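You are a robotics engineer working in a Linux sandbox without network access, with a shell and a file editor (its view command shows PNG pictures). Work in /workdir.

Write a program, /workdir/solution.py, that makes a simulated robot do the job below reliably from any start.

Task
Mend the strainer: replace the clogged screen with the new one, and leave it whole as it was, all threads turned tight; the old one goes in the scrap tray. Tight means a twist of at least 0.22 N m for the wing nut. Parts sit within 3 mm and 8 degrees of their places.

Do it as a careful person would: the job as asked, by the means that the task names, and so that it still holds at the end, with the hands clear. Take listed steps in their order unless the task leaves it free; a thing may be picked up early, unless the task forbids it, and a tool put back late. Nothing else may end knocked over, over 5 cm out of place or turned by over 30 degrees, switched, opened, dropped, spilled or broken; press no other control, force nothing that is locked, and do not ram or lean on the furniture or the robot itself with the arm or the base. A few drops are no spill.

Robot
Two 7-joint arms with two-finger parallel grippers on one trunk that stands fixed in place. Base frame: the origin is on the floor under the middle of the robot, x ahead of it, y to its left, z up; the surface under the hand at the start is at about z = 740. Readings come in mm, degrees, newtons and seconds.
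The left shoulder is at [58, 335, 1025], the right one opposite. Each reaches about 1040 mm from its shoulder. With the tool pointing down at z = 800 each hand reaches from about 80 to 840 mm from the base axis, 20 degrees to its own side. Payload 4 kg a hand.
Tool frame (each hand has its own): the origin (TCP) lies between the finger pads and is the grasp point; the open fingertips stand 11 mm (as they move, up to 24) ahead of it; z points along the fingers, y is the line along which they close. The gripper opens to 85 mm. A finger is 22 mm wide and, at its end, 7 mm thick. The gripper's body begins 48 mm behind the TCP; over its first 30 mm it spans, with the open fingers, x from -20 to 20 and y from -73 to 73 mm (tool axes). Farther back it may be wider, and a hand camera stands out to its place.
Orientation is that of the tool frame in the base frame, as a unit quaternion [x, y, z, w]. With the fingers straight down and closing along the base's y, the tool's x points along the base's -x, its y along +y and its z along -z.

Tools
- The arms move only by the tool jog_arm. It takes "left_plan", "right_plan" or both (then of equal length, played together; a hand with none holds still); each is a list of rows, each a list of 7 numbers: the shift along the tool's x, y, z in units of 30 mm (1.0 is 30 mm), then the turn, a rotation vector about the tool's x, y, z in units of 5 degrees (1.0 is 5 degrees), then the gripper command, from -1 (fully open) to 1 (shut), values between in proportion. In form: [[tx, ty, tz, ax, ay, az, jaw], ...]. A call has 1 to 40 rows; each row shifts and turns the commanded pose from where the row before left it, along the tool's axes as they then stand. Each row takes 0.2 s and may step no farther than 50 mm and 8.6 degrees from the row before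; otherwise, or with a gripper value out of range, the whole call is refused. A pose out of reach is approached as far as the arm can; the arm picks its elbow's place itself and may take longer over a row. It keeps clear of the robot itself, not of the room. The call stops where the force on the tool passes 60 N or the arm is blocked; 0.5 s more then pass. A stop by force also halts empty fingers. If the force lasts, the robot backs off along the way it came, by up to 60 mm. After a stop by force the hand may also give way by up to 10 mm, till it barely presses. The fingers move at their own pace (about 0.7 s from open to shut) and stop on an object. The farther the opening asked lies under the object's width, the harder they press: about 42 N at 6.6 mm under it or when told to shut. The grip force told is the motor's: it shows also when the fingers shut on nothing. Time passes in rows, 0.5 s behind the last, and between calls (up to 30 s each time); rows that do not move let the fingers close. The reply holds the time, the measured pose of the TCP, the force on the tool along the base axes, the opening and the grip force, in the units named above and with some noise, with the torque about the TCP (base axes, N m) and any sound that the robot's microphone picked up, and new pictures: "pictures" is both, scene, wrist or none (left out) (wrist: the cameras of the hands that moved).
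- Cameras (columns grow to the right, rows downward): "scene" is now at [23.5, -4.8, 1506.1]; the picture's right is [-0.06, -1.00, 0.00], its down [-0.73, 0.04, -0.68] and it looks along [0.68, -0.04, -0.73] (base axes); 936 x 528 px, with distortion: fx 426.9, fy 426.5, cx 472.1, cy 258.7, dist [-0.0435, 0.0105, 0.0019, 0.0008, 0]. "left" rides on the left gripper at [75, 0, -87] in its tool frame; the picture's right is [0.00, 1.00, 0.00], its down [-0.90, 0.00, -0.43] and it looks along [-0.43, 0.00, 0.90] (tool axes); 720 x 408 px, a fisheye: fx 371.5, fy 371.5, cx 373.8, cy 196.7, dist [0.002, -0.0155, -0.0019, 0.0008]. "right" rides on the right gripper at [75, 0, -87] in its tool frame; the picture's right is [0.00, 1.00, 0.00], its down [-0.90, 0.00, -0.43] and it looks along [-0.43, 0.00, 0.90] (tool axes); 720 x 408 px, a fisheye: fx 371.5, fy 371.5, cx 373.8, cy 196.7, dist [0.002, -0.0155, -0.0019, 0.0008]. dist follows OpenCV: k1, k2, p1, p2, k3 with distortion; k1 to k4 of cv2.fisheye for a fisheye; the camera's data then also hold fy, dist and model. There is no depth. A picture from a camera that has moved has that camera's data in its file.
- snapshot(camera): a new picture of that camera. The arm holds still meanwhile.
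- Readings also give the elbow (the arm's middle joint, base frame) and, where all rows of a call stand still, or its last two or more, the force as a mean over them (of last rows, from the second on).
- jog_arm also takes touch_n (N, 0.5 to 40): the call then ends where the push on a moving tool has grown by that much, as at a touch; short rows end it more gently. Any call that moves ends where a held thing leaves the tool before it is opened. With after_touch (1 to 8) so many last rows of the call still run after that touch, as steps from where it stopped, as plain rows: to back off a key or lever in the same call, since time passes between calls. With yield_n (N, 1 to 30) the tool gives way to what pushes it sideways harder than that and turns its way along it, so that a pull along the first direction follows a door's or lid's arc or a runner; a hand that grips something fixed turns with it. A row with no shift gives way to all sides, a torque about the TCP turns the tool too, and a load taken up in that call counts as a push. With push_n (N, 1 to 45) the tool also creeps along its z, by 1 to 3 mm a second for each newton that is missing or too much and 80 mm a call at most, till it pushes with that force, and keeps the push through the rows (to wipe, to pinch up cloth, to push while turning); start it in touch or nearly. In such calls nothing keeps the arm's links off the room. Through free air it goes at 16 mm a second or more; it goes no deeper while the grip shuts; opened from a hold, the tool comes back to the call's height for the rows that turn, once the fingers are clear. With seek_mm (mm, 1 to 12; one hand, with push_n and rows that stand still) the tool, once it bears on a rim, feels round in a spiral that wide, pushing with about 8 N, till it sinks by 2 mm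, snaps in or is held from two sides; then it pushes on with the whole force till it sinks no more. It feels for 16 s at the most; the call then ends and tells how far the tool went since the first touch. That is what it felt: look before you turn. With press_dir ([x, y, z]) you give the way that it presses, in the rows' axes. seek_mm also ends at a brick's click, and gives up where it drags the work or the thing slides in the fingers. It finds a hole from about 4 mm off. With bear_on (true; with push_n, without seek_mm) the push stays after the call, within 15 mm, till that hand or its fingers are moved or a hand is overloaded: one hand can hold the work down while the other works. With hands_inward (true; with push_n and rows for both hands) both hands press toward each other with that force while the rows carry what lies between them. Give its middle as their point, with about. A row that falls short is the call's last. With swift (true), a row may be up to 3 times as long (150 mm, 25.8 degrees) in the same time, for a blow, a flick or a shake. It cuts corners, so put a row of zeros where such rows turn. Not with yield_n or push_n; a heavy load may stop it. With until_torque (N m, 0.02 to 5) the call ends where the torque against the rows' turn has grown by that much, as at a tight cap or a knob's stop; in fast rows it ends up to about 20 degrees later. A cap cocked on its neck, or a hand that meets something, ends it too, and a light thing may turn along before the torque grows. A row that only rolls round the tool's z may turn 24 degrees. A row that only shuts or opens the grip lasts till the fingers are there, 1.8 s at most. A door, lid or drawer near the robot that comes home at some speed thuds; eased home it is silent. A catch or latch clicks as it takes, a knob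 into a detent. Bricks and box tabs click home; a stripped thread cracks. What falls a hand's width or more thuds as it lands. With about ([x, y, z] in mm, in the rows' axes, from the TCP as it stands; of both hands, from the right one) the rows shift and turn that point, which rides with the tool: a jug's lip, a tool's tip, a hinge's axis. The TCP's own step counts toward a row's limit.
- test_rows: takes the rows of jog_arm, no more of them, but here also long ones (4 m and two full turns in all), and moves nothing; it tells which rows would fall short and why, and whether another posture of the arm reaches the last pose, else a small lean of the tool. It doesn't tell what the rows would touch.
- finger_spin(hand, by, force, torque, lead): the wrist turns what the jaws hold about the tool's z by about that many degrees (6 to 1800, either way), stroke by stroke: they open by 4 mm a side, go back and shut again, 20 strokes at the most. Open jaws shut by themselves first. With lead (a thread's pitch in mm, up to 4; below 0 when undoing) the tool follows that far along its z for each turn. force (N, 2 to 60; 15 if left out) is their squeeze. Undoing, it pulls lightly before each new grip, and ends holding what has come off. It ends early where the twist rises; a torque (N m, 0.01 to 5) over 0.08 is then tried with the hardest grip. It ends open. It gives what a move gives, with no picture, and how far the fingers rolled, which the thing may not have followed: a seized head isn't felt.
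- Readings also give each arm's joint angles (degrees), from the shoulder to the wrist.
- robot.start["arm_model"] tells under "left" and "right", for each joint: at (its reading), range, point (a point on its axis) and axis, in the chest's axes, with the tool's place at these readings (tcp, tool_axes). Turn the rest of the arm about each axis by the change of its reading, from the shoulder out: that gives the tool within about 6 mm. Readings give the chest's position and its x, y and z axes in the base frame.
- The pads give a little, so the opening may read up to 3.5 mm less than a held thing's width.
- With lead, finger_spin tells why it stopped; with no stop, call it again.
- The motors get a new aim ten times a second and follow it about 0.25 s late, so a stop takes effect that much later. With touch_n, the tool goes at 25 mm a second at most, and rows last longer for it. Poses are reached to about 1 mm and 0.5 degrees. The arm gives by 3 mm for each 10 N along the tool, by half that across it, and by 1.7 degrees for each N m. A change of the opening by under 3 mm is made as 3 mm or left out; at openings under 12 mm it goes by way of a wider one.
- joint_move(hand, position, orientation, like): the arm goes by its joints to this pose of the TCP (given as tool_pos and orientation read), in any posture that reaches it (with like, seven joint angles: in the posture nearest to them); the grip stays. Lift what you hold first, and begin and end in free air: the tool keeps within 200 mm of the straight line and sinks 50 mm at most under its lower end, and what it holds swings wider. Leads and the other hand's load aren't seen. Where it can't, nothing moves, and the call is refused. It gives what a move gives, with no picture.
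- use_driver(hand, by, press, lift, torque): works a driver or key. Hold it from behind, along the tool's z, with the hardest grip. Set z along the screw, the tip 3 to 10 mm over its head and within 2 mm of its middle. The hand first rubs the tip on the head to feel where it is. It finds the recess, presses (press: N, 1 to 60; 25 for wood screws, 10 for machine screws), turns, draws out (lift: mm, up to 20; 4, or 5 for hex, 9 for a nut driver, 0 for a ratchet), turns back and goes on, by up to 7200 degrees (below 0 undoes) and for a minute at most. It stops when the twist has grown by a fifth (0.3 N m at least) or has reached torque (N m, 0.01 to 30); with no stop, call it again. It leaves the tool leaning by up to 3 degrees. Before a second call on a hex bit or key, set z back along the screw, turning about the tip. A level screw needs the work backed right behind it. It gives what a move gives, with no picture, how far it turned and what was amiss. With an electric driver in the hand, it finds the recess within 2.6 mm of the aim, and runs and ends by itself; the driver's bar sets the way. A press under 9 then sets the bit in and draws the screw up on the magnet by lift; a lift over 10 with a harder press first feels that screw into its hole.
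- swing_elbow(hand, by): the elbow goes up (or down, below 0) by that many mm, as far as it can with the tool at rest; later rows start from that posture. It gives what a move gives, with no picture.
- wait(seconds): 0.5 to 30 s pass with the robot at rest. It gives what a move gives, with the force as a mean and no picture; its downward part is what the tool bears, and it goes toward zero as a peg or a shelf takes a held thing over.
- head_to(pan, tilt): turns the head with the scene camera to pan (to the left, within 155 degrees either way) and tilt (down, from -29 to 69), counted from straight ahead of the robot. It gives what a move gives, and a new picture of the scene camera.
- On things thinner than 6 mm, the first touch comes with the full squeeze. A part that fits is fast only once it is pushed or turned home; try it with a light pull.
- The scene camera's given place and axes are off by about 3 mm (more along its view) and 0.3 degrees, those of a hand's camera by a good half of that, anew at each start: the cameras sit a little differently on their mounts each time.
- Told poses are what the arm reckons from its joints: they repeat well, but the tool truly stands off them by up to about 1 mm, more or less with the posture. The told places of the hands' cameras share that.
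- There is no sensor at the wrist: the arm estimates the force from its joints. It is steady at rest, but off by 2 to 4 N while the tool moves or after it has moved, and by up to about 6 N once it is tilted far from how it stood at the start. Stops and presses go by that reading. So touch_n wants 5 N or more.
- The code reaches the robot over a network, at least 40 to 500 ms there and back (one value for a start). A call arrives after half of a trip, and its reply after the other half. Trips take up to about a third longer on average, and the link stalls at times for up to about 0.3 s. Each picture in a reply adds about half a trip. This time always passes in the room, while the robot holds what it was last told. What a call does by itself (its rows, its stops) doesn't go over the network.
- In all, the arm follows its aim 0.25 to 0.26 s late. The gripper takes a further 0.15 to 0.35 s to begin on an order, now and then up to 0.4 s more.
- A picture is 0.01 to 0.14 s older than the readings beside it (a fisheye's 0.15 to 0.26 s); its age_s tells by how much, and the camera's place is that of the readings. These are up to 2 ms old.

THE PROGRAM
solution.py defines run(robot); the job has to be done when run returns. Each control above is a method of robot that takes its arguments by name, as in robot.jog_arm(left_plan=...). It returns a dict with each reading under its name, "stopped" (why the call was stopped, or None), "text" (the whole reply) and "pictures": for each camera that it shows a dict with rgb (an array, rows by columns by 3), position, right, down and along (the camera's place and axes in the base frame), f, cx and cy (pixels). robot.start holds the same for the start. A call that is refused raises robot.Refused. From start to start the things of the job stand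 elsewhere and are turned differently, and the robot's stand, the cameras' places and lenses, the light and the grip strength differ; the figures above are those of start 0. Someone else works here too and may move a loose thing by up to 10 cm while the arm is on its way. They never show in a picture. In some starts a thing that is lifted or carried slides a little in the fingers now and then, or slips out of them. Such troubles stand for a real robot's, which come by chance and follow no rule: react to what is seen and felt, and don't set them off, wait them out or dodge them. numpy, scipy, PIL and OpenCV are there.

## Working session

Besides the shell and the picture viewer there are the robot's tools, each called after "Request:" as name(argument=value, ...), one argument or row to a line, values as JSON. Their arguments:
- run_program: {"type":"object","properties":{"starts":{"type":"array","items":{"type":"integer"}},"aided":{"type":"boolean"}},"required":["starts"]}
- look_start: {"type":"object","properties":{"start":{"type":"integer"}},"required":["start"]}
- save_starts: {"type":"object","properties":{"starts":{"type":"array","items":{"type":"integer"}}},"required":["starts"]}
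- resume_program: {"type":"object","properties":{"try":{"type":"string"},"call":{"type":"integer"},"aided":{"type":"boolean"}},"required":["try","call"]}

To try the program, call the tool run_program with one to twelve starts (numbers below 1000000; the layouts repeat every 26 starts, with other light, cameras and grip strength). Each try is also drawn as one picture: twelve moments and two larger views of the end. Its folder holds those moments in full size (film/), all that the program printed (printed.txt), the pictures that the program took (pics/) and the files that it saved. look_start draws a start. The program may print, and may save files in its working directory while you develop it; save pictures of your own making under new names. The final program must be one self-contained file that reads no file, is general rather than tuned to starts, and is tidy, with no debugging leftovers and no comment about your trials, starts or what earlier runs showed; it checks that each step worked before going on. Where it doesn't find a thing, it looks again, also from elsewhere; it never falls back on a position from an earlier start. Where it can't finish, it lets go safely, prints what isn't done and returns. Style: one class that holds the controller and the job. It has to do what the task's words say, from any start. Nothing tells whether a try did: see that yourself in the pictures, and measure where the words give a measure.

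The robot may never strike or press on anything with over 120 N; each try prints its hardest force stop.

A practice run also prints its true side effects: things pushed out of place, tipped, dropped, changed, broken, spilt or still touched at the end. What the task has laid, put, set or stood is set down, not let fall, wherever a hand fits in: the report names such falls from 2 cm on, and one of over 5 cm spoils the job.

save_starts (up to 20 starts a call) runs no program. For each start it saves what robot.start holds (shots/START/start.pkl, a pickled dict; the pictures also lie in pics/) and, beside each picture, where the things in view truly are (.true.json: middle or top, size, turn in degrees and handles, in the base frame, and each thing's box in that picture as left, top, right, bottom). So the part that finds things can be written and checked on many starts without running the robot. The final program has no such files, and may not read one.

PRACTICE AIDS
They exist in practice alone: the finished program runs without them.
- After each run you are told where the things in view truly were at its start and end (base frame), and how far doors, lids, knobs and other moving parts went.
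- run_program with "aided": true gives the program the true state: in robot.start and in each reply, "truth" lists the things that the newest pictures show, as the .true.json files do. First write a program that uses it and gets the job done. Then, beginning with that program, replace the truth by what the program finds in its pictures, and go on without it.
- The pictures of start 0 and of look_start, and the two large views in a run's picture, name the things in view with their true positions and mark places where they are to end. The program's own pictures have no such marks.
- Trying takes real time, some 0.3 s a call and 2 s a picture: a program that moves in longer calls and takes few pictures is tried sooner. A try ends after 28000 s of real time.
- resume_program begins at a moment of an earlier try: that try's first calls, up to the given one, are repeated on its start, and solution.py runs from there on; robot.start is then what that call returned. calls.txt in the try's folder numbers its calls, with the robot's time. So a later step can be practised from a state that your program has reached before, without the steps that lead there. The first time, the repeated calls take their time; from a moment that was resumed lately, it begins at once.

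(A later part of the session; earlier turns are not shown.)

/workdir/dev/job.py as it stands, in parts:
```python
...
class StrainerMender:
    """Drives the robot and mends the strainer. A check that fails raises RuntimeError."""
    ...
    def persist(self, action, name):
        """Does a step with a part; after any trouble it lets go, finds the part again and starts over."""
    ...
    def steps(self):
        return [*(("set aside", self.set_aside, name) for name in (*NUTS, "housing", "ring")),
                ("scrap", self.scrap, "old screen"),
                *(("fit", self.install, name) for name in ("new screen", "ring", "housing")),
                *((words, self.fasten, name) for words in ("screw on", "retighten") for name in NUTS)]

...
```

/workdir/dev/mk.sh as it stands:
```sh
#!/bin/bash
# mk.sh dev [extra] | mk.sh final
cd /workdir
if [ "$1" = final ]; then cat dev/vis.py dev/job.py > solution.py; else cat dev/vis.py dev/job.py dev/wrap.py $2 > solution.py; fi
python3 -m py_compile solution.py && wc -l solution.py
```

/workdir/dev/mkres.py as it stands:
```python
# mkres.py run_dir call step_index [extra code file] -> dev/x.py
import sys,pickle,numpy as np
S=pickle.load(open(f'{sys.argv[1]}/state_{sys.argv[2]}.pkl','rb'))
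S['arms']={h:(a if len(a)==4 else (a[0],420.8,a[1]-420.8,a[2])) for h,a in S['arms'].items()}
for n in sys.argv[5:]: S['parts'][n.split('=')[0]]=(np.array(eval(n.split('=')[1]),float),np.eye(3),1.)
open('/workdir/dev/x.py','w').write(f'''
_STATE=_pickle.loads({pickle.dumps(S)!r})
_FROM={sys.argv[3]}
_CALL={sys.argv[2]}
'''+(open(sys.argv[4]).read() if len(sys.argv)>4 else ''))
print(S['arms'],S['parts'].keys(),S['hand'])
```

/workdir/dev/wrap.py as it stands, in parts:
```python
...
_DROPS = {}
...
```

```bash
cd /workdir; cat > dev/e12.py <<'E'
_DROPS.update({('housing','set_aside'):[0.8],('ring','set_aside'):[0.6],('old screen','scrap'):[0.15],('new screen','install'):[0.35],('ring','install'):[0.5],('housing','install'):[0.35]})
def _test(m):
    for w,a,n in StrainerMender.steps(m)[2:8]: m.persist(a,n)
E
python3 dev/mkres.py runs/021_start105 196 2 dev/e12.py >/dev/null; dev/mk.sh dev dev/x.py
cat > dev/sh.sh <<'E'
#!/bin/bash
# sh.sh run [width] : the story of the troubles
grep -n -E "^(AT|Trouble|DROP|SCAN|LOOSE|Stopped|Traceback|== [0-9.]+ (persist|shift|back_on)|   -> (left|right) |FIT sight<take|FIT sight_seated<back)|Error" $1/log.txt | sed 's/  */ /g; s/\[ /[/g; s/ z\[[^]]*\]//; s/foot=\[[^]]*\] //; s/\.0\b//g' | cut -c1-${2:-210}
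E
chmod +x dev/sh.sh
```

```text
1372 solution.py
```

Request:
resume_program(
  try="021_start105",
  call=196,
  aided=true,
)

```text
start 105: the program ran to its end; ended at 1019 s after 152 calls; force stops 0; side effects: strainer old was dropped, not set down; picture: runs/024_start105/film.png
truly, at the start (base frame, mm): new screen middle [502.0, 215.0, 783.0], turned 39.0 degrees; strainer housing middle [630.0, -10.0, 847.0], turned -90.0 degrees; wing nut middle [630.0, 52.0, 914.0], turned -90.0 degrees; wing nut middle [630.0, -72.0, 914.0], turned -90.0 degrees; scrap tray top [684.0, -151.0, 744.0], turned -163.0 degrees; scrap tray middle [684.0, -151.0, 757.0], turned -163.0 degrees
truly, at the end (base frame, mm): new screen middle [502.0, 215.0, 783.0], turned 39.0 degrees; screen gasket middle [523.0, -114.0, 744.0], turned -90.0 degrees; strainer housing middle [430.0, -122.0, 795.0], turned -91.0 degrees; wing nut middle [480.0, 59.0, 752.0], turned -90.0 degrees; wing nut middle [349.0, 58.0, 748.0], turned 8.0 degrees; clogged screen middle [553.0, -31.0, 763.0], turned -73.0 degrees; scrap tray top [684.0, -151.0, 744.0], turned -163.0 degrees; scrap tray middle [684.0, -151.0, 757.0], turned -163.0 degrees; leaflet middle [911.0, -271.0, 873.0], turned -93.0 degrees
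Trouble with the old screen: the old screen was not found.
Trouble with the old screen: a pose was out of reach.
Trouble with the old screen: a pose was out of reach.
Trouble with the old screen: a pose was out of reach.
```

```bash
cd /workdir; dev/sh.sh $(ls -d runs/* | tail -1) | head -90
```

```text
1:== 0 persist set_aside housing
9:AT #199 new screen [502, 215, 783] yaw 39 tilt 0
10:AT #199 leaflet [911, -271, 873] yaw -93 tilt 0
11:AT #199 strainer housing [630, -10, 847] yaw -90 tilt 0
12:AT #199 wing nut [480, 59, 752] yaw -90 tilt 0
13:AT #199 wing nut [349, 58, 748] yaw 8 tilt 118
14:AT #199 scrap tray [684, -151, 757] yaw -163 tilt 0
15:FIT sight<take pic1 housing 0.48 d=[-1. 2.2 0. ] hd=89.9 tilt=0 mid=[628.4 -9. 847. ] T=[630, -10, 847] yaw -90 tilt 0
20:FIT sight<take pic2 housing 0.37 d=[1. -1.2 0. ] hd=89.8 tilt=0 mid=[629.4 -10.2 847. ] T=[630, -10, 847] yaw -90 tilt 0
25:DROP ('housing', 'set_aside') 12 15
28:Trouble with the housing: practice drop.
33:AT #211 clogged screen [630, -10, 835] yaw -90 tilt 0
34:AT #211 strainer housing [430, -122, 795] yaw -91 tilt 0
35:AT #211 screen gasket [630, -10, 871] yaw -90 tilt 0
36:SCAN pic 3 housing 0.66*1.00@[423 -125 795]t0h89 0.38*0.96@[475 -133 795]t180h86 0.38*0.92@[480 -148 795]t180h89 0.37*0.95@[431 -136 767]t90h90 T=[430, -122, 795] yaw -91 tilt 0
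40:SCAN pic 4 housing 0.64*1.00@[427 -124 795]t0h88 0.31*0.91@[428 -125 795]t180h19 0.31*0.71@[470 -143 795]t0h44 0.27*0.79@[489 -50 795]t0h12 T=[430, -122, 795] yaw -91 tilt 0
42:== 458.4 persist set_aside ring
50:FIT sight<take pic5 ring 0.78 d=[-0.7 1.9 0. ] hd=89.6 tilt=0 mid=[628.7 -9.2 871.5] T=[630, -10, 871] yaw -90 tilt 0
56:FIT sight<take pic6 ring 0.71 d=[0.3 0.4 0. ] hd=89.6 tilt=0 mid=[628.9 -8.8 871.5] T=[630, -10, 871] yaw -90 tilt 0
61:DROP ('ring', 'set_aside') 13 22
64:Trouble with the ring: practice drop.
70:AT #231 screen gasket [523, -114, 744] yaw -90 tilt 0
71:SCAN pic 7 ring 0.59*0.68@[512 -114 760]t90h105 0.53*0.74@[514 -115 760]t90h-81 0.50*0.65@[512 -112 760]t90h-55 0.48*0.65@[509 -105 760]t90h-166 T=[523, -114, 744] yaw -90 tilt 0
75:SCAN pic 8 ring 0.76*1.00@[521 -115 744]t0h0 0.65*1.00@[514 -109 760]t90h48 0.58*1.00@[515 -110 760]t90h-132 0.34*1.00@[514 -109 760]t90h-163 T=[523, -114, 744] yaw -90 tilt 0
77:== 497.2 persist scrap old screen
83:FIT sight<take pic9 old screen 0.59 d=[-0.5 2.3 0. ] hd=89.6 tilt=0 mid=[628.8 -8.8 835.5] T=[630, -10, 835] yaw -90 tilt 0
86:FIT sight<take pic10 old screen 0.54 d=[1.1 -0.2 0. ] hd=89.6 tilt=0 mid=[629.9 -9.1 835.5] T=[630, -10, 835] yaw -90 tilt 0
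90:DROP ('old screen', 'scrap') 3 26
93:Trouble with the old screen: practice drop.
98:== 517.7 back_on_seat old screen
101:AT #248 clogged screen [553, -31, 763] yaw -73 tilt 98
102:FIT sight_seated<back_on_seat pic11 old screen 0.02 d=[0. 0. -0.1] hd=89.6 tilt=0 mid=[629.3 -11.2 846.4] T=[553, -31, 763] yaw -73 tilt 98
104:SCAN pic 12 old screen 0.62*1.00@[496 213 784]t0h0 0.51*1.00@[518 222 759]t90h113 0.45*0.79@[709 -22 759]t90h-101 0.44*0.78@[708 -3 759]t90h-77 T=[553, -31, 763] yaw -73 tilt 98
108:SCAN pic 13 old screen 0.29*0.71@[697 -72 759]t90h-84 0.24*0.80@[697 54 759]t90h-73 0.23*0.74@[693 -30 759]t90h179 0.22*0.74@[692 -42 759]t90h-1 T=[553, -31, 763] yaw -73 tilt 98
110:SCAN pic 14 old screen 0.74*1.00@[499 212 784]t0h0 0.49*0.90@[485 -94 784]t0h0 0.44*0.97@[515 233 759]t90h143 0.49*0.75@[706 -10 759]t90h-86 T=[553, -31, 763] yaw -73 tilt 98
114:SCAN pic 15 old screen 0.42*0.83@[480 -79 784]t0h0 0.31*0.99@[550 -34 759]t90h-83 0.28*0.92@[551 -112 759]t90h-89 0.23*1.00@[519 -130 759]t90h-159 T=[553, -31, 763] yaw -73 tilt 98
119:SCAN pic 16 old screen 0.79*1.00@[503 214 784]t0h0 0.36*0.85@[486 223 759]t90h-120 0.34*0.86@[437 235 759]t90h85 0.28*0.88@[489 220 759]t90h56 T=[553, -31, 763] yaw -73 tilt 98
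121:SCAN pic 17 old screen 0.80*1.00@[502 216 784]t0h0 0.52*1.00@[499 -56 784]t0h0 0.50*0.89@[739 -141 759]t90h47 0.38*0.99@[548 -131 759]t90h-130 T=[553, -31, 763] yaw -73 tilt 98
126:SCAN pic 18 old screen 0.36*0.91@[550 -33 759]t90h-80 0.29*0.99@[547 -99 759]t90h-64 0.33*0.88@[544 -133 759]t90h-125 0.29*0.94@[560 -100 759]t90h-76 T=[553, -31, 763] yaw -73 tilt 98
130:SCAN pic 19 old screen 0.28*0.56@[749 -217 759]t90h106 0.17*0.91@[745 -60 759]t90h-38 0.17*0.83@[757 -72 759]t90h-58 0.30*0.49@[719 -182 759]t90h-73 T=[553, -31, 763] yaw -73 tilt 98
132:SCAN pic 20 old screen 0.66*1.00@[501 213 784]t0h0 0.52*1.00@[496 -129 784]t0h0 0.50*0.94@[505 241 759]t90h170 0.39*0.94@[741 -426 759]t90h54 T=[553, -31, 763] yaw -73 tilt 98
136:SCAN pic 21 old screen 0.39*0.92@[484 -89 784]t0h0 0.26*0.87@[554 -68 784]t0h0 0.22*1.00@[518 -161 759]t90h-175 0.25*0.87@[501 -109 759]t90h-99 T=[553, -31, 763] yaw -73 tilt 98
141:SCAN pic 22 old screen 0.76*1.00@[503 215 784]t0h0 0.44*0.74@[442 180 759]t90h147 0.40*0.80@[433 187 759]t90h131 0.29*0.87@[476 206 759]t90h-73 T=[553, -31, 763] yaw -73 tilt 98
143:SCAN pic 23 old screen 0.76*1.00@[500 215 784]t0h0 0.55*0.96@[525 224 759]t90h107 0.49*0.82@[601 248 759]t90h-69 0.38*0.99@[501 48 759]t90h-128 T=[553, -31, 763] yaw -73 tilt 98
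147:SCAN pic 24 old screen 0.77*1.00@[503 214 784]t0h0 0.34*0.88@[479 229 759]t90h-124 0.35*0.82@[447 287 759]t90h6 0.33*0.81@[453 256 759]t90h35 T=[553, -31, 763] yaw -73 tilt 98
151:SCAN pic 25 old screen 
154:SCAN pic 26 old screen 0.60*1.00@[500 210 784]t0h0 0.51*0.93@[518 238 759]t90h146 0.42*0.89@[531 248 759]t90h139 0.39*0.93@[561 84 759]t90h125 T=[553, -31, 763] yaw -73 tilt 98
159:SCAN pic 27 old screen 0.80*1.00@[503 214 784]t0h0 0.37*0.79@[486 223 759]t90h-119 0.40*0.70@[458 268 759]t90h14 0.30*0.87@[489 219 759]t90h62 T=[553, -31, 763] yaw -73 tilt 98
164:SCAN pic 28 old screen 0.35*0.85@[479 -144 784]t0h0 0.29*0.84@[507 -130 759]t90h-86 0.23*0.96@[537 -124 759]t90h-93 0.27*0.76@[575 -207 784]t0h0 T=[553, -31, 763] yaw -73 tilt 98
165:LOOSE old screen 0.35->0.49 mid=[480.1 -143.6 783.9] tilt=1 x=[10. -0. -0.2]
168:SCAN pic 29 old screen 0.78*1.00@[501 216 784]t0h0 0.52*1.00@[508 -80 784]t0h0 0.37*0.92@[432 -280 759]t90h-163 0.34*0.98@[424 -300 759]t90h-176 T=[553, -31, 763] yaw -73 tilt 98
173:SCAN pic 30 old screen 0.37*0.92@[551 -33 759]t90h-80 0.32*1.00@[551 -107 759]t90h-76 0.29*0.98@[548 -100 759]t90h-62 0.31*0.91@[551 -117 759]t90h-93 T=[553, -31, 763] yaw -73 tilt 98
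178:SCAN pic 31 old screen 0.81*1.00@[502 216 784]t0h0 0.37*0.85@[525 201 759]t90h56 0.40*0.76@[589 194 759]t90h-81 0.29*0.86@[514 208 759]t90h-124 T=[553, -31, 763] yaw -73 tilt 98
181:SCAN pic 32 old screen 0.74*1.00@[501 214 784]t0h0 0.50*1.00@[505 -107 784]t0h0 0.50*0.96@[507 239 759]t90h166 0.48*0.84@[526 317 759]t90h-16 T=[553, -31, 763] yaw -73 tilt 98
185:SCAN pic 33 old screen 0.39*0.93@[550 -34 759]t90h-79 0.35*0.88@[565 -30 759]t90h102 0.34*0.87@[550 -106 759]t90h-72 0.29*0.90@[546 -67 784]t0h0 T=[553, -31, 763] yaw -73 tilt 98
190:SCAN pic 34 old screen 0.76*1.00@[503 215 784]t0h0 0.44*0.79@[438 182 759]t90h148 0.41*0.78@[431 188 759]t90h129 0.35*0.75@[439 229 759]t90h45 T=[553, -31, 763] yaw -73 tilt 98
192:Trouble with the old screen: the old screen was not found.
198:SCAN pic 35 old screen 0.62*1.00@[496 213 784]t0h0 0.49*1.00@[519 223 759]t90h112 0.45*0.80@[709 -21 759]t90h-100 0.45*0.77@[709 -10 759]t90h-86 T=[553, -31, 763] yaw -73 tilt 98
202:SCAN pic 36 old screen 0.78*1.00@[503 214 784]t0h0 0.39*0.77@[463 272 759]t90h12 0.34*0.85@[485 225 759]t90h-123 0.40*0.71@[447 269 759]t90h30 T=[553, -31, 763] yaw -73 tilt 98
209:Trouble with the old screen: a pose was out of reach.
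215:Trouble with the old screen: a pose was out of reach.
221:Trouble with the old screen: a pose was out of reach.
227:Trouble with the old screen: a pose was out of reach.
233:SCAN pic 37 old screen 0.78*1.00@[501 215 784]t0h0 0.52*1.00@[507 -54 784]t0h0 0.41*0.93@[896 -36 784]t0h0 0.36*1.00@[542 -135 759]t90h-144 T=[553, -31, 763] yaw -73 tilt 98
238:SCAN pic 38 old screen 0.34*1.00@[550 -106 759]t90h-75 0.35*0.92@[551 -34 759]t90h-80 0.31*0.91@[550 -120 759]t90h-98 0.47*0.54@[475 -98 784]t0h0 T=[553, -31, 763] yaw -73 tilt 98
244:Trouble with the old screen: a pose was out of reach.
250:Traceback (most recent call last):
275: raise RuntimeError(reason)
276:RuntimeError: a pose was out of reach
280:Traceback (most recent call last):
303: raise RuntimeError(reason)
304:RuntimeError: a pose was out of reach
```

```bash
cd /workdir && ls && ls dev runs && wc -l dev/vis.py dev/job.py dev/wrap.py && cat dev/mk.sh
```

```text
__pycache__
dev
pics
runs
shots
solution.py
start0
v
dev:
base.py
dv.py
e1.py
e10.py
e11.py
e12.py
e2.py
e3.py
e4.py
e5.py
e6.py
e7.py
e8.py
e9.py
job.py
job_v1.py
job_v2.py
lg.sh
mk.sh
mkres.py
mont.py
sh.sh
t_c.py
t_cal.py
t_cal2.py
t_cal3.py
t_l.py
t_n0.py
t_n1.py
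t_o.py
t_p.py
t_r.py
t_s.py
t_s2.py
vis.py
vis_v1.py
vis_v2.py
wrap.py
x.py

runs:
002_start1
004_start0
005_start2
006_start2
007_start2
008_start2
009_start2
010_start2
011_start2
012_start2
013_start5
014_start1
014_start13
014_start15
014_start16
014_start17
014_start19
014_start2
014_start21
014_start25
014_start28
014_start4
014_start7
015_start1
015_start13
015_start15
015_start16
015_start17
015_start2
015_start4
015_start7
016_start0
016_start10
016_start11
016_start18
016_start20
016_start21
016_start22
016_start23
016_start24
016_start3
016_start6
016_start9
017_start18
018_start18
019_start18
020_start18
021_start100
021_start101
021_start102
021_start103
021_start104
021_start105
021_start106
021_start107
021_start108
021_start109
021_start110
021_start111
022_start105
023_start105
024_start105
  316 dev/vis.py
  941 dev/job.py
  108 dev/wrap.py
 1365 total
#!/bin/bash
# mk.sh dev [extra] | mk.sh final
cd /workdir
if [ "$1" = final ]; then cat dev/vis.py dev/job.py > solution.py; else cat dev/vis.py dev/job.py dev/wrap.py $2 > solution.py; fi
python3 -m py_compile solution.py && wc -l solution.py
```

```bash
cd /workdir && cat dev/vis.py
```

```text
import contextlib
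import itertools
from collections import namedtuple

import cv2
import numpy as np
from scipy.spatial.transform import Rotation

UP = np.array([0.0, 0.0, 1.0])
TABLE = 740.0
TABLE_AREA = ((280, 880), (-570, 570))
CAMERA_DATA = ("position", "right", "down", "along", "f", "fy", "cx", "cy", "dist", "model")

Shape = namedtuple("Shape", "tint side height radius round tilts likely solids rims")
Sighting = namedtuple("Sighting", "foot axes score")


def turn(degrees):
    """The rotation matrix (or matrices) of a rotation vector in degrees."""
    return Rotation.from_rotvec(np.asarray(degrees, float), degrees=True).as_matrix()


def heading(vector):
    """The direction of a vector seen from above, in degrees."""
    return np.degrees(np.arctan2(vector[1], vector[0]))


def circle(radius, height, x=0.0, y=0.0, count=36):
    """Corners of a level circle, anticlockwise from above."""
    angle = np.arange(count) * 2 * np.pi / count
    return np.column_stack([x + radius * np.cos(angle), y + radius * np.sin(angle), np.full(count, float(height))])


def drum(radius, low, high, x=0.0, y=0.0):
    """Corners of an upright cylinder."""
    return np.vstack([circle(radius, low, x, y), circle(radius, high, x, y)])


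def block(xs, ys, zs):
    """Corners of a box."""
    return np.array(list(itertools.product(xs, ys, zs)), float)


def dashes(corners, count):
    """Short strokes, evenly spread along a closed polygon: an array of pairs of points."""
    loop = np.vstack([corners, corners[:1]])
    run = np.concatenate([[0], np.cumsum(np.linalg.norm(np.diff(loop, axis=0), axis=1))])
    marks = np.linspace(0, run[-1], count, endpoint=False)[:, None] + [0.1, 0.9]
    return np.stack([np.interp(marks, run, loop[:, axis]) for axis in range(3)], -1)


def rim(radius, height, side, weight, x=0.0):
    """A level circle that shows as an edge; side is 1 if it is brighter inside, -1 if darker, 0 if either."""
    return dashes(circle(radius, height, x, count=180), 36), side, weight


WING = [(7, 4), (12.5, 4), (21.7, 12.5), (21.9, 21), (20.5, 23.7), (13.5, 23.7), (12, 22.3), (7, 12)]
STUD_OFFSET = 62.0
STUDS = (STUD_OFFSET, -STUD_OFFSET)
SHAPES = {
    "nut": Shape(
        tint="yellow", side=1, height=12.0, radius=23.0, round=False, tilts=(0, 90, 118, 180), likely=0.35,
        solids=[np.vstack([circle(9.5, 0), circle(9.2, 12)])]
        + [np.array([(way * r, y, z) for r, z in WING for y in (-2.75, 2.75)]) for way in (1, -1)],
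        rims=[]),
    "ring": Shape(
        tint="red", side=1, height=9.0, radius=20.0, round=True, tilts=(0, 90), likely=0.4,
        solids=[drum(19.5, 0, 9)],
        rims=[rim(13.2, 9, -1, 0.5)]),
    "new screen": Shape(
        tint="bright", side=1, height=87.0, radius=20.0, round=True, tilts=(0, 90), likely=0.28,
        solids=[drum(19.4, 0, 74.5), drum(12.4, 74, 86.5)],
        rims=[rim(10, 87, -1, 2.0), rim(19.4, 74, 0, 0.7)]),
    "housing": Shape(
        tint="bright", side=1, height=110.0, radius=74.0, round=False, tilts=(0, 90, 180), likely=0.3,
        solids=[drum(27.1, 86, 107), drum(24, 0, 110), block((-55, 55), (-8, 8), (88, 101))]
        + [drum(11.1, 86, 110, x) for x in STUDS],
        rims=[rim(24.1, 110, 0, 1.0), rim(27.1, 107, 0, 0.7)]
        + [rim(11.1, 110, 1, 0.8, x) for x in STUDS] + [rim(6.0, 110, 0, 0.3, x) for x in STUDS]),
    "tray": Shape(
        tint="yellow", side=1, height=35.0, radius=92.0, round=False, tilts=(0,), likely=0.45,
        solids=[np.vstack([drum(10, 0, 35, x, y) for x in (-65, 65) for y in (-45, 45)])],
        rims=[]),
}
SHAPES["old screen"] = SHAPES["new screen"]._replace(side=0)


def tilt_of(part):
    """How far a part leans from upright, in degrees."""
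    return float(np.degrees(np.arccos(np.clip(part.axes[2, 2], -1, 1))))


def middle_of(kind, part):
    return part.foot + part.axes[:, 2] * SHAPES[kind].height / 2


def solids_of(kind, part):
    return [part.foot + solid @ part.axes.T for solid in SHAPES[kind].solids]


def resting(kind, axes, x=0.0, y=0.0):
    """A part with these axes that rests on the table, with its middle over a point."""
    part = Sighting(np.zeros(3), axes, 1.0)
    low = np.vstack(solids_of(kind, part))[:, 2].min()
    return part._replace(foot=np.r_[(x, y) - middle_of(kind, part)[:2], TABLE - low])


def rests_of(kind, tilts):
    """The ways in which a part can rest on the table at these tilts."""
    shape = SHAPES[kind]
    step = 30 if shape.height < 20 else 15
    return [resting(kind, turn(yaw * UP) @ turn((tilt, 0, 0))) for tilt in tilts
            for yaw in range(0, 360 if tilt % 180 else step if shape.round else 180, step)]


def project(pic, points):
    """Pixels at which a picture shows points of the base frame."""
    local = (points - pic["position"]) @ np.array([pic["right"], pic["down"], pic["along"]]).T
    x, y, z = local[..., 0], local[..., 1], np.maximum(local[..., 2], 1e-3)
    k = pic["dist"]
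    if pic["model"] == "fisheye":
        radius = np.hypot(x, y) + 1e-9
        angle = np.arctan2(radius, z)
        a2 = angle * angle
        scale = angle * (1 + a2 * (k[0] + a2 * (k[1] + a2 * (k[2] + a2 * k[3])))) / radius
        u, v = x * scale, y * scale
    else:
        x, y = x / z, y / z
        r2 = np.minimum(x * x + y * y, 3.0)
        scale = 1 + r2 * (k[0] + r2 * (k[1] + r2 * k[4]))
        u = x * scale + 2 * k[2] * x * y + k[3] * (r2 + 2 * x * x)
        v = y * scale + 2 * k[3] * x * y + k[2] * (r2 + 2 * y * y)
    return np.stack([pic["f"] * u + pic["cx"], pic["fy"] * v + pic["cy"]], -1)


def sample(image, pixels):
    """Values of an image between its pixels; zero outside it."""
    flat = pixels.reshape(-1, 2).astype(np.float32)
    values = cv2.remap(image, np.resize(flat, (len(flat) // 1024 + 1, 1024, 2)), None, cv2.INTER_LINEAR)
    return values.reshape(-1, *image.shape[2:])[:len(flat)].reshape(*pixels.shape[:-1], *image.shape[2:])


def tint(pic, name):
    """How bright, yellow or red each pixel is, with the camera's colour cast taken out."""
    if name not in pic:
        rgb = pic["rgb"].astype(np.float32)
        coarse = cv2.resize(rgb, None, fx=0.125, fy=0.125, interpolation=cv2.INTER_AREA).reshape(-1, 3) + 1
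        cast = np.median(coarse / coarse.mean(1, keepdims=True), 0)
        weights = {"bright": (1 / 3, 1 / 3, 1 / 3), "yellow": (0.5, 0.5, -1), "red": (1, -2, 1)}[name]
        pic[name] = rgb @ (np.array(weights) / cast).astype(np.float32)
    return pic[name]


def slopes(pic, name, blur=1.0):
    """The gradient of a tint, scaled so that a faint edge is about 1 at any blur."""
    if (name, blur) not in pic:
        smooth = cv2.GaussianBlur(tint(pic, name), (0, 0), blur) * ((blur + 0.5) / 48)
        pic[name, blur] = np.dstack([cv2.Sobel(smooth, cv2.CV_32F, 1, 0), cv2.Sobel(smooth, cv2.CV_32F, 0, 1)])
    return pic[name, blur]


def silhouette(pic, solids, foot, axes):
    """Strokes along the outline of convex solids as the picture shows them, in the solids' own frame."""
    pixels = [project(pic, foot + solid @ axes.T).astype(np.float32) for solid in solids]
    hulls = [cv2.convexHull(p, clockwise=True, returnPoints=False)[:, 0] for p in pixels]
    outlines = [p[hull] for p, hull in zip(pixels, hulls)]
    lengths = np.array([cv2.arcLength(outline, True) + 1 for outline in outlines])
    strokes = []
    for index, count in enumerate(np.ceil(120 * lengths / lengths.sum()).astype(int)):
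        others = outlines[:index] + outlines[index + 1:]
        own = dashes(solids[index][hulls[index]], count)
        middles = project(pic, foot + own.mean(1) @ axes.T)
        strokes.append(own[[all(cv2.pointPolygonTest(o, tuple(m), True) < -0.3 for o in others) for m in middles]])
    return np.concatenate(strokes)


def edge_match(pic, gradient, strokes, side):
    """How well strokes lie on edges of that side, up to 1."""
    pixels = project(pic, strokes)
    along = pixels[..., 1, :] - pixels[..., 0, :]
    slope = sample(gradient, pixels.mean(-2))
    length = np.linalg.norm(along, axis=-1) + 1e-9
    inward = (slope[..., 0] * along[..., 1] - slope[..., 1] * along[..., 0]) / length
    across = np.abs(slope[..., 0] * along[..., 0] + slope[..., 1] * along[..., 1]) / length
    return ((side * inward if side else np.abs(inward) - across) / (np.hypot(inward, across) + 1)).mean(-1)


def climb(score, counts, rounds):
    """The best steps along several ways: a grid of so many steps either side, then ever finer ones."""
    best, step = np.zeros(len(counts)), 1.0
    for _ in range(rounds):
        grid = best + step * np.array(list(itertools.product(*[np.arange(-n, n + 1) for n in counts])))
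        values = np.concatenate([score(part) for part in np.array_split(grid, len(grid) // 1000 + 1)])
        best, step, counts = grid[np.argmax(values)], step * 0.6, np.minimum(counts, 1)
    return best, float(values.max())


def shifts(reach, step, *directions):
    """Ways for a fit: so far along each direction, in such steps."""
    return [(np.r_[step * np.asarray(d, float), 0, 0, 0], int(np.ceil(reach / step))) for d in directions]


def spins(reach, step, *directions):
    """Ways for a fit: so many degrees about each direction, in such steps."""
    return [(np.r_[0, 0, 0, step * np.asarray(d, float)], int(np.ceil(reach / step))) for d in directions]


def level(reach, step):
    """Ways for a fit of a part whose height is known."""
    return shifts(reach, step, (1, 0, 0), (0, 1, 0))


def fit(pic, kind, part, ways, fine=True):
    """Moves a part's model along the given ways till its edges lie on those of the picture."""
    shape = SHAPES[kind]
    steps, counts = np.array([way for way, _ in ways]), np.array([count for _, count in ways])
    pivot = shape.height / 2 * UP
    middle, axes = middle_of(kind, part), part.axes
    sight_line = pic["position"] - (middle + axes @ pivot)
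    distance = np.linalg.norm(sight_line)
    rims = shape.rims if axes[:, 2] @ sight_line > 0.3 * distance else []
    coarse_blur = max(1.0, round(1.2 * np.linalg.norm(steps[0, :3]) * pic["f"] / distance) / 2)
    for blur, rounds in ((coarse_blur, 3), (1.0, 7))[:1 + fine]:
        gradient = slopes(pic, shape.tint, blur)
        cues = [(silhouette(pic, shape.solids, middle - axes @ pivot, axes), shape.side, 1.0)] + rims

        def score(grid):
            moves = grid @ steps
            turned = (turn(moves[:, 3:]) @ axes).transpose(0, 2, 1)[:, None]
            shifted = (middle + moves[:, :3])[:, None, None]
            matches = [edge_match(pic, gradient, (strokes - pivot) @ turned + shifted, side) for strokes, side, _ in cues]
            return np.average(matches, 0, [weight for _, _, weight in cues])

        best, value = climb(score, counts, rounds)
        middle, axes = middle + (best @ steps)[:3], turn((best @ steps)[3:]) @ axes
        steps, counts = steps / 2, np.minimum(counts, 1)
    return Sighting(middle - axes @ pivot, axes, value)


def table_tint(pic, name):
    """The tint of the bare table."""
    values = sample(tint(pic, name), project(pic, block(*[np.arange(low, high, 10) for low, high in TABLE_AREA], [TABLE])))
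    return np.median(values[values != 0])


def bare(pic):
    """Which pixels are as dark as the bare table."""
    if "bare" not in pic:
        smooth = cv2.GaussianBlur(tint(pic, "bright"), (0, 0), 1.0)
        pic["bare"] = (smooth < 1.35 * table_tint(pic, "bright") + 8).astype(np.float32)
    return pic["bare"]


def surround(pic, kind, part):
    """The share of a part's outline that has bare table next to it."""
    pixels = project(pic, part.foot + silhouette(pic, SHAPES[kind].solids, part.foot, part.axes) @ part.axes.T)
    along = pixels[:, 1] - pixels[:, 0]
    outward = along[:, ::-1] * (-1, 1) / (np.linalg.norm(along, axis=1, keepdims=True) + 1e-9)
    return float(sample(bare(pic), pixels.mean(1) + 4 * outward).mean())


def scan(pic, kind, rests, area, loose=False):
    """All that looks like a part in one of these rests, the likeliest first. A loose part has bare table round it."""
    shape = SHAPES[kind]
    tile = 60.0 if kind == "tray" else 30.0
    image = cv2.GaussianBlur(tint(pic, shape.tint), (0, 0), 1.5) - table_tint(pic, shape.tint)
    tiles = block(*[np.arange(low, high + tile / 2, tile) for low, high in area], [0])
    around = block(*[np.linspace(-0.7 * tile, 0.7 * tile, 9)] * 2, [0])

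    def merit(seen):
        return seen.score * (surround(pic, kind, seen) if loose else 1)

    found = []
    for rest in rests:
        middles = middle_of(kind, rest) + tiles[:, None]
        promising = sample(image, project(pic, middles + around)).max(1) > 15
        if loose:
            promising &= sample(bare(pic), project(pic, middles + 3 * around)).mean(1) > 0.3
        found += [fit(pic, kind, rest._replace(foot=rest.foot + offset), level(tile / 2, tile / 10), fine=False)
                  for offset in tiles[promising]]
    distinct = []
    for rough in sorted((seen for seen in found if seen.score > 0.15), key=merit, reverse=True):
        if len(distinct) < 12 and not any(alike(rough, other) for other in distinct):
            distinct.append(rough)
    refined = [fit(pic, kind, rough, level(3, 1.5) + spins(16 * shows_spin(kind, rough), 4, UP)) for rough in distinct]
    return sorted(refined, key=merit, reverse=True)


def alike(first, second):
    return np.linalg.norm(first.foot - second.foot) < 15 and first.axes[:, 2] @ second.axes[:, 2] > 0.9


def shows_spin(kind, part):
    """Whether a part looks different when it is turned about the vertical."""
    return not SHAPES[kind].round or abs(part.axes[2, 2]) < 0.99


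def loosen(pic, kind, part):
    """Refits a part that may lean or lie on something else; keeps it as it was unless that fits much better."""
    free = part
    for _ in range(4):
        ray = middle_of(kind, free) - pic["position"]
        ray /= np.linalg.norm(ray)
        tilt_axes = free.axes.T[:2 if SHAPES[kind].round else 3]
        free = fit(pic, kind, free, shifts(1.5, 1.5, pic["right"], pic["down"]) + shifts(8, 4, ray) + spins(5, 5, *tilt_axes))
    gap = np.vstack(solids_of(kind, free))[:, 2].min() - TABLE
    if gap < 6:
        free = free._replace(foot=free.foot - ray * gap / ray[2])
    return free if free.score > part.score + 0.1 else part


def blanked(pic, solid):
    """A picture with a solid's place in it painted grey."""
    hull = cv2.convexHull(project(pic, solid).astype(np.int32))
    camera = {key: pic[key] for key in CAMERA_DATA}
    return dict(camera, rgb=cv2.fillConvexPoly(pic["rgb"].copy(), hull, np.median(pic["rgb"], (0, 1)).tolist()))
```

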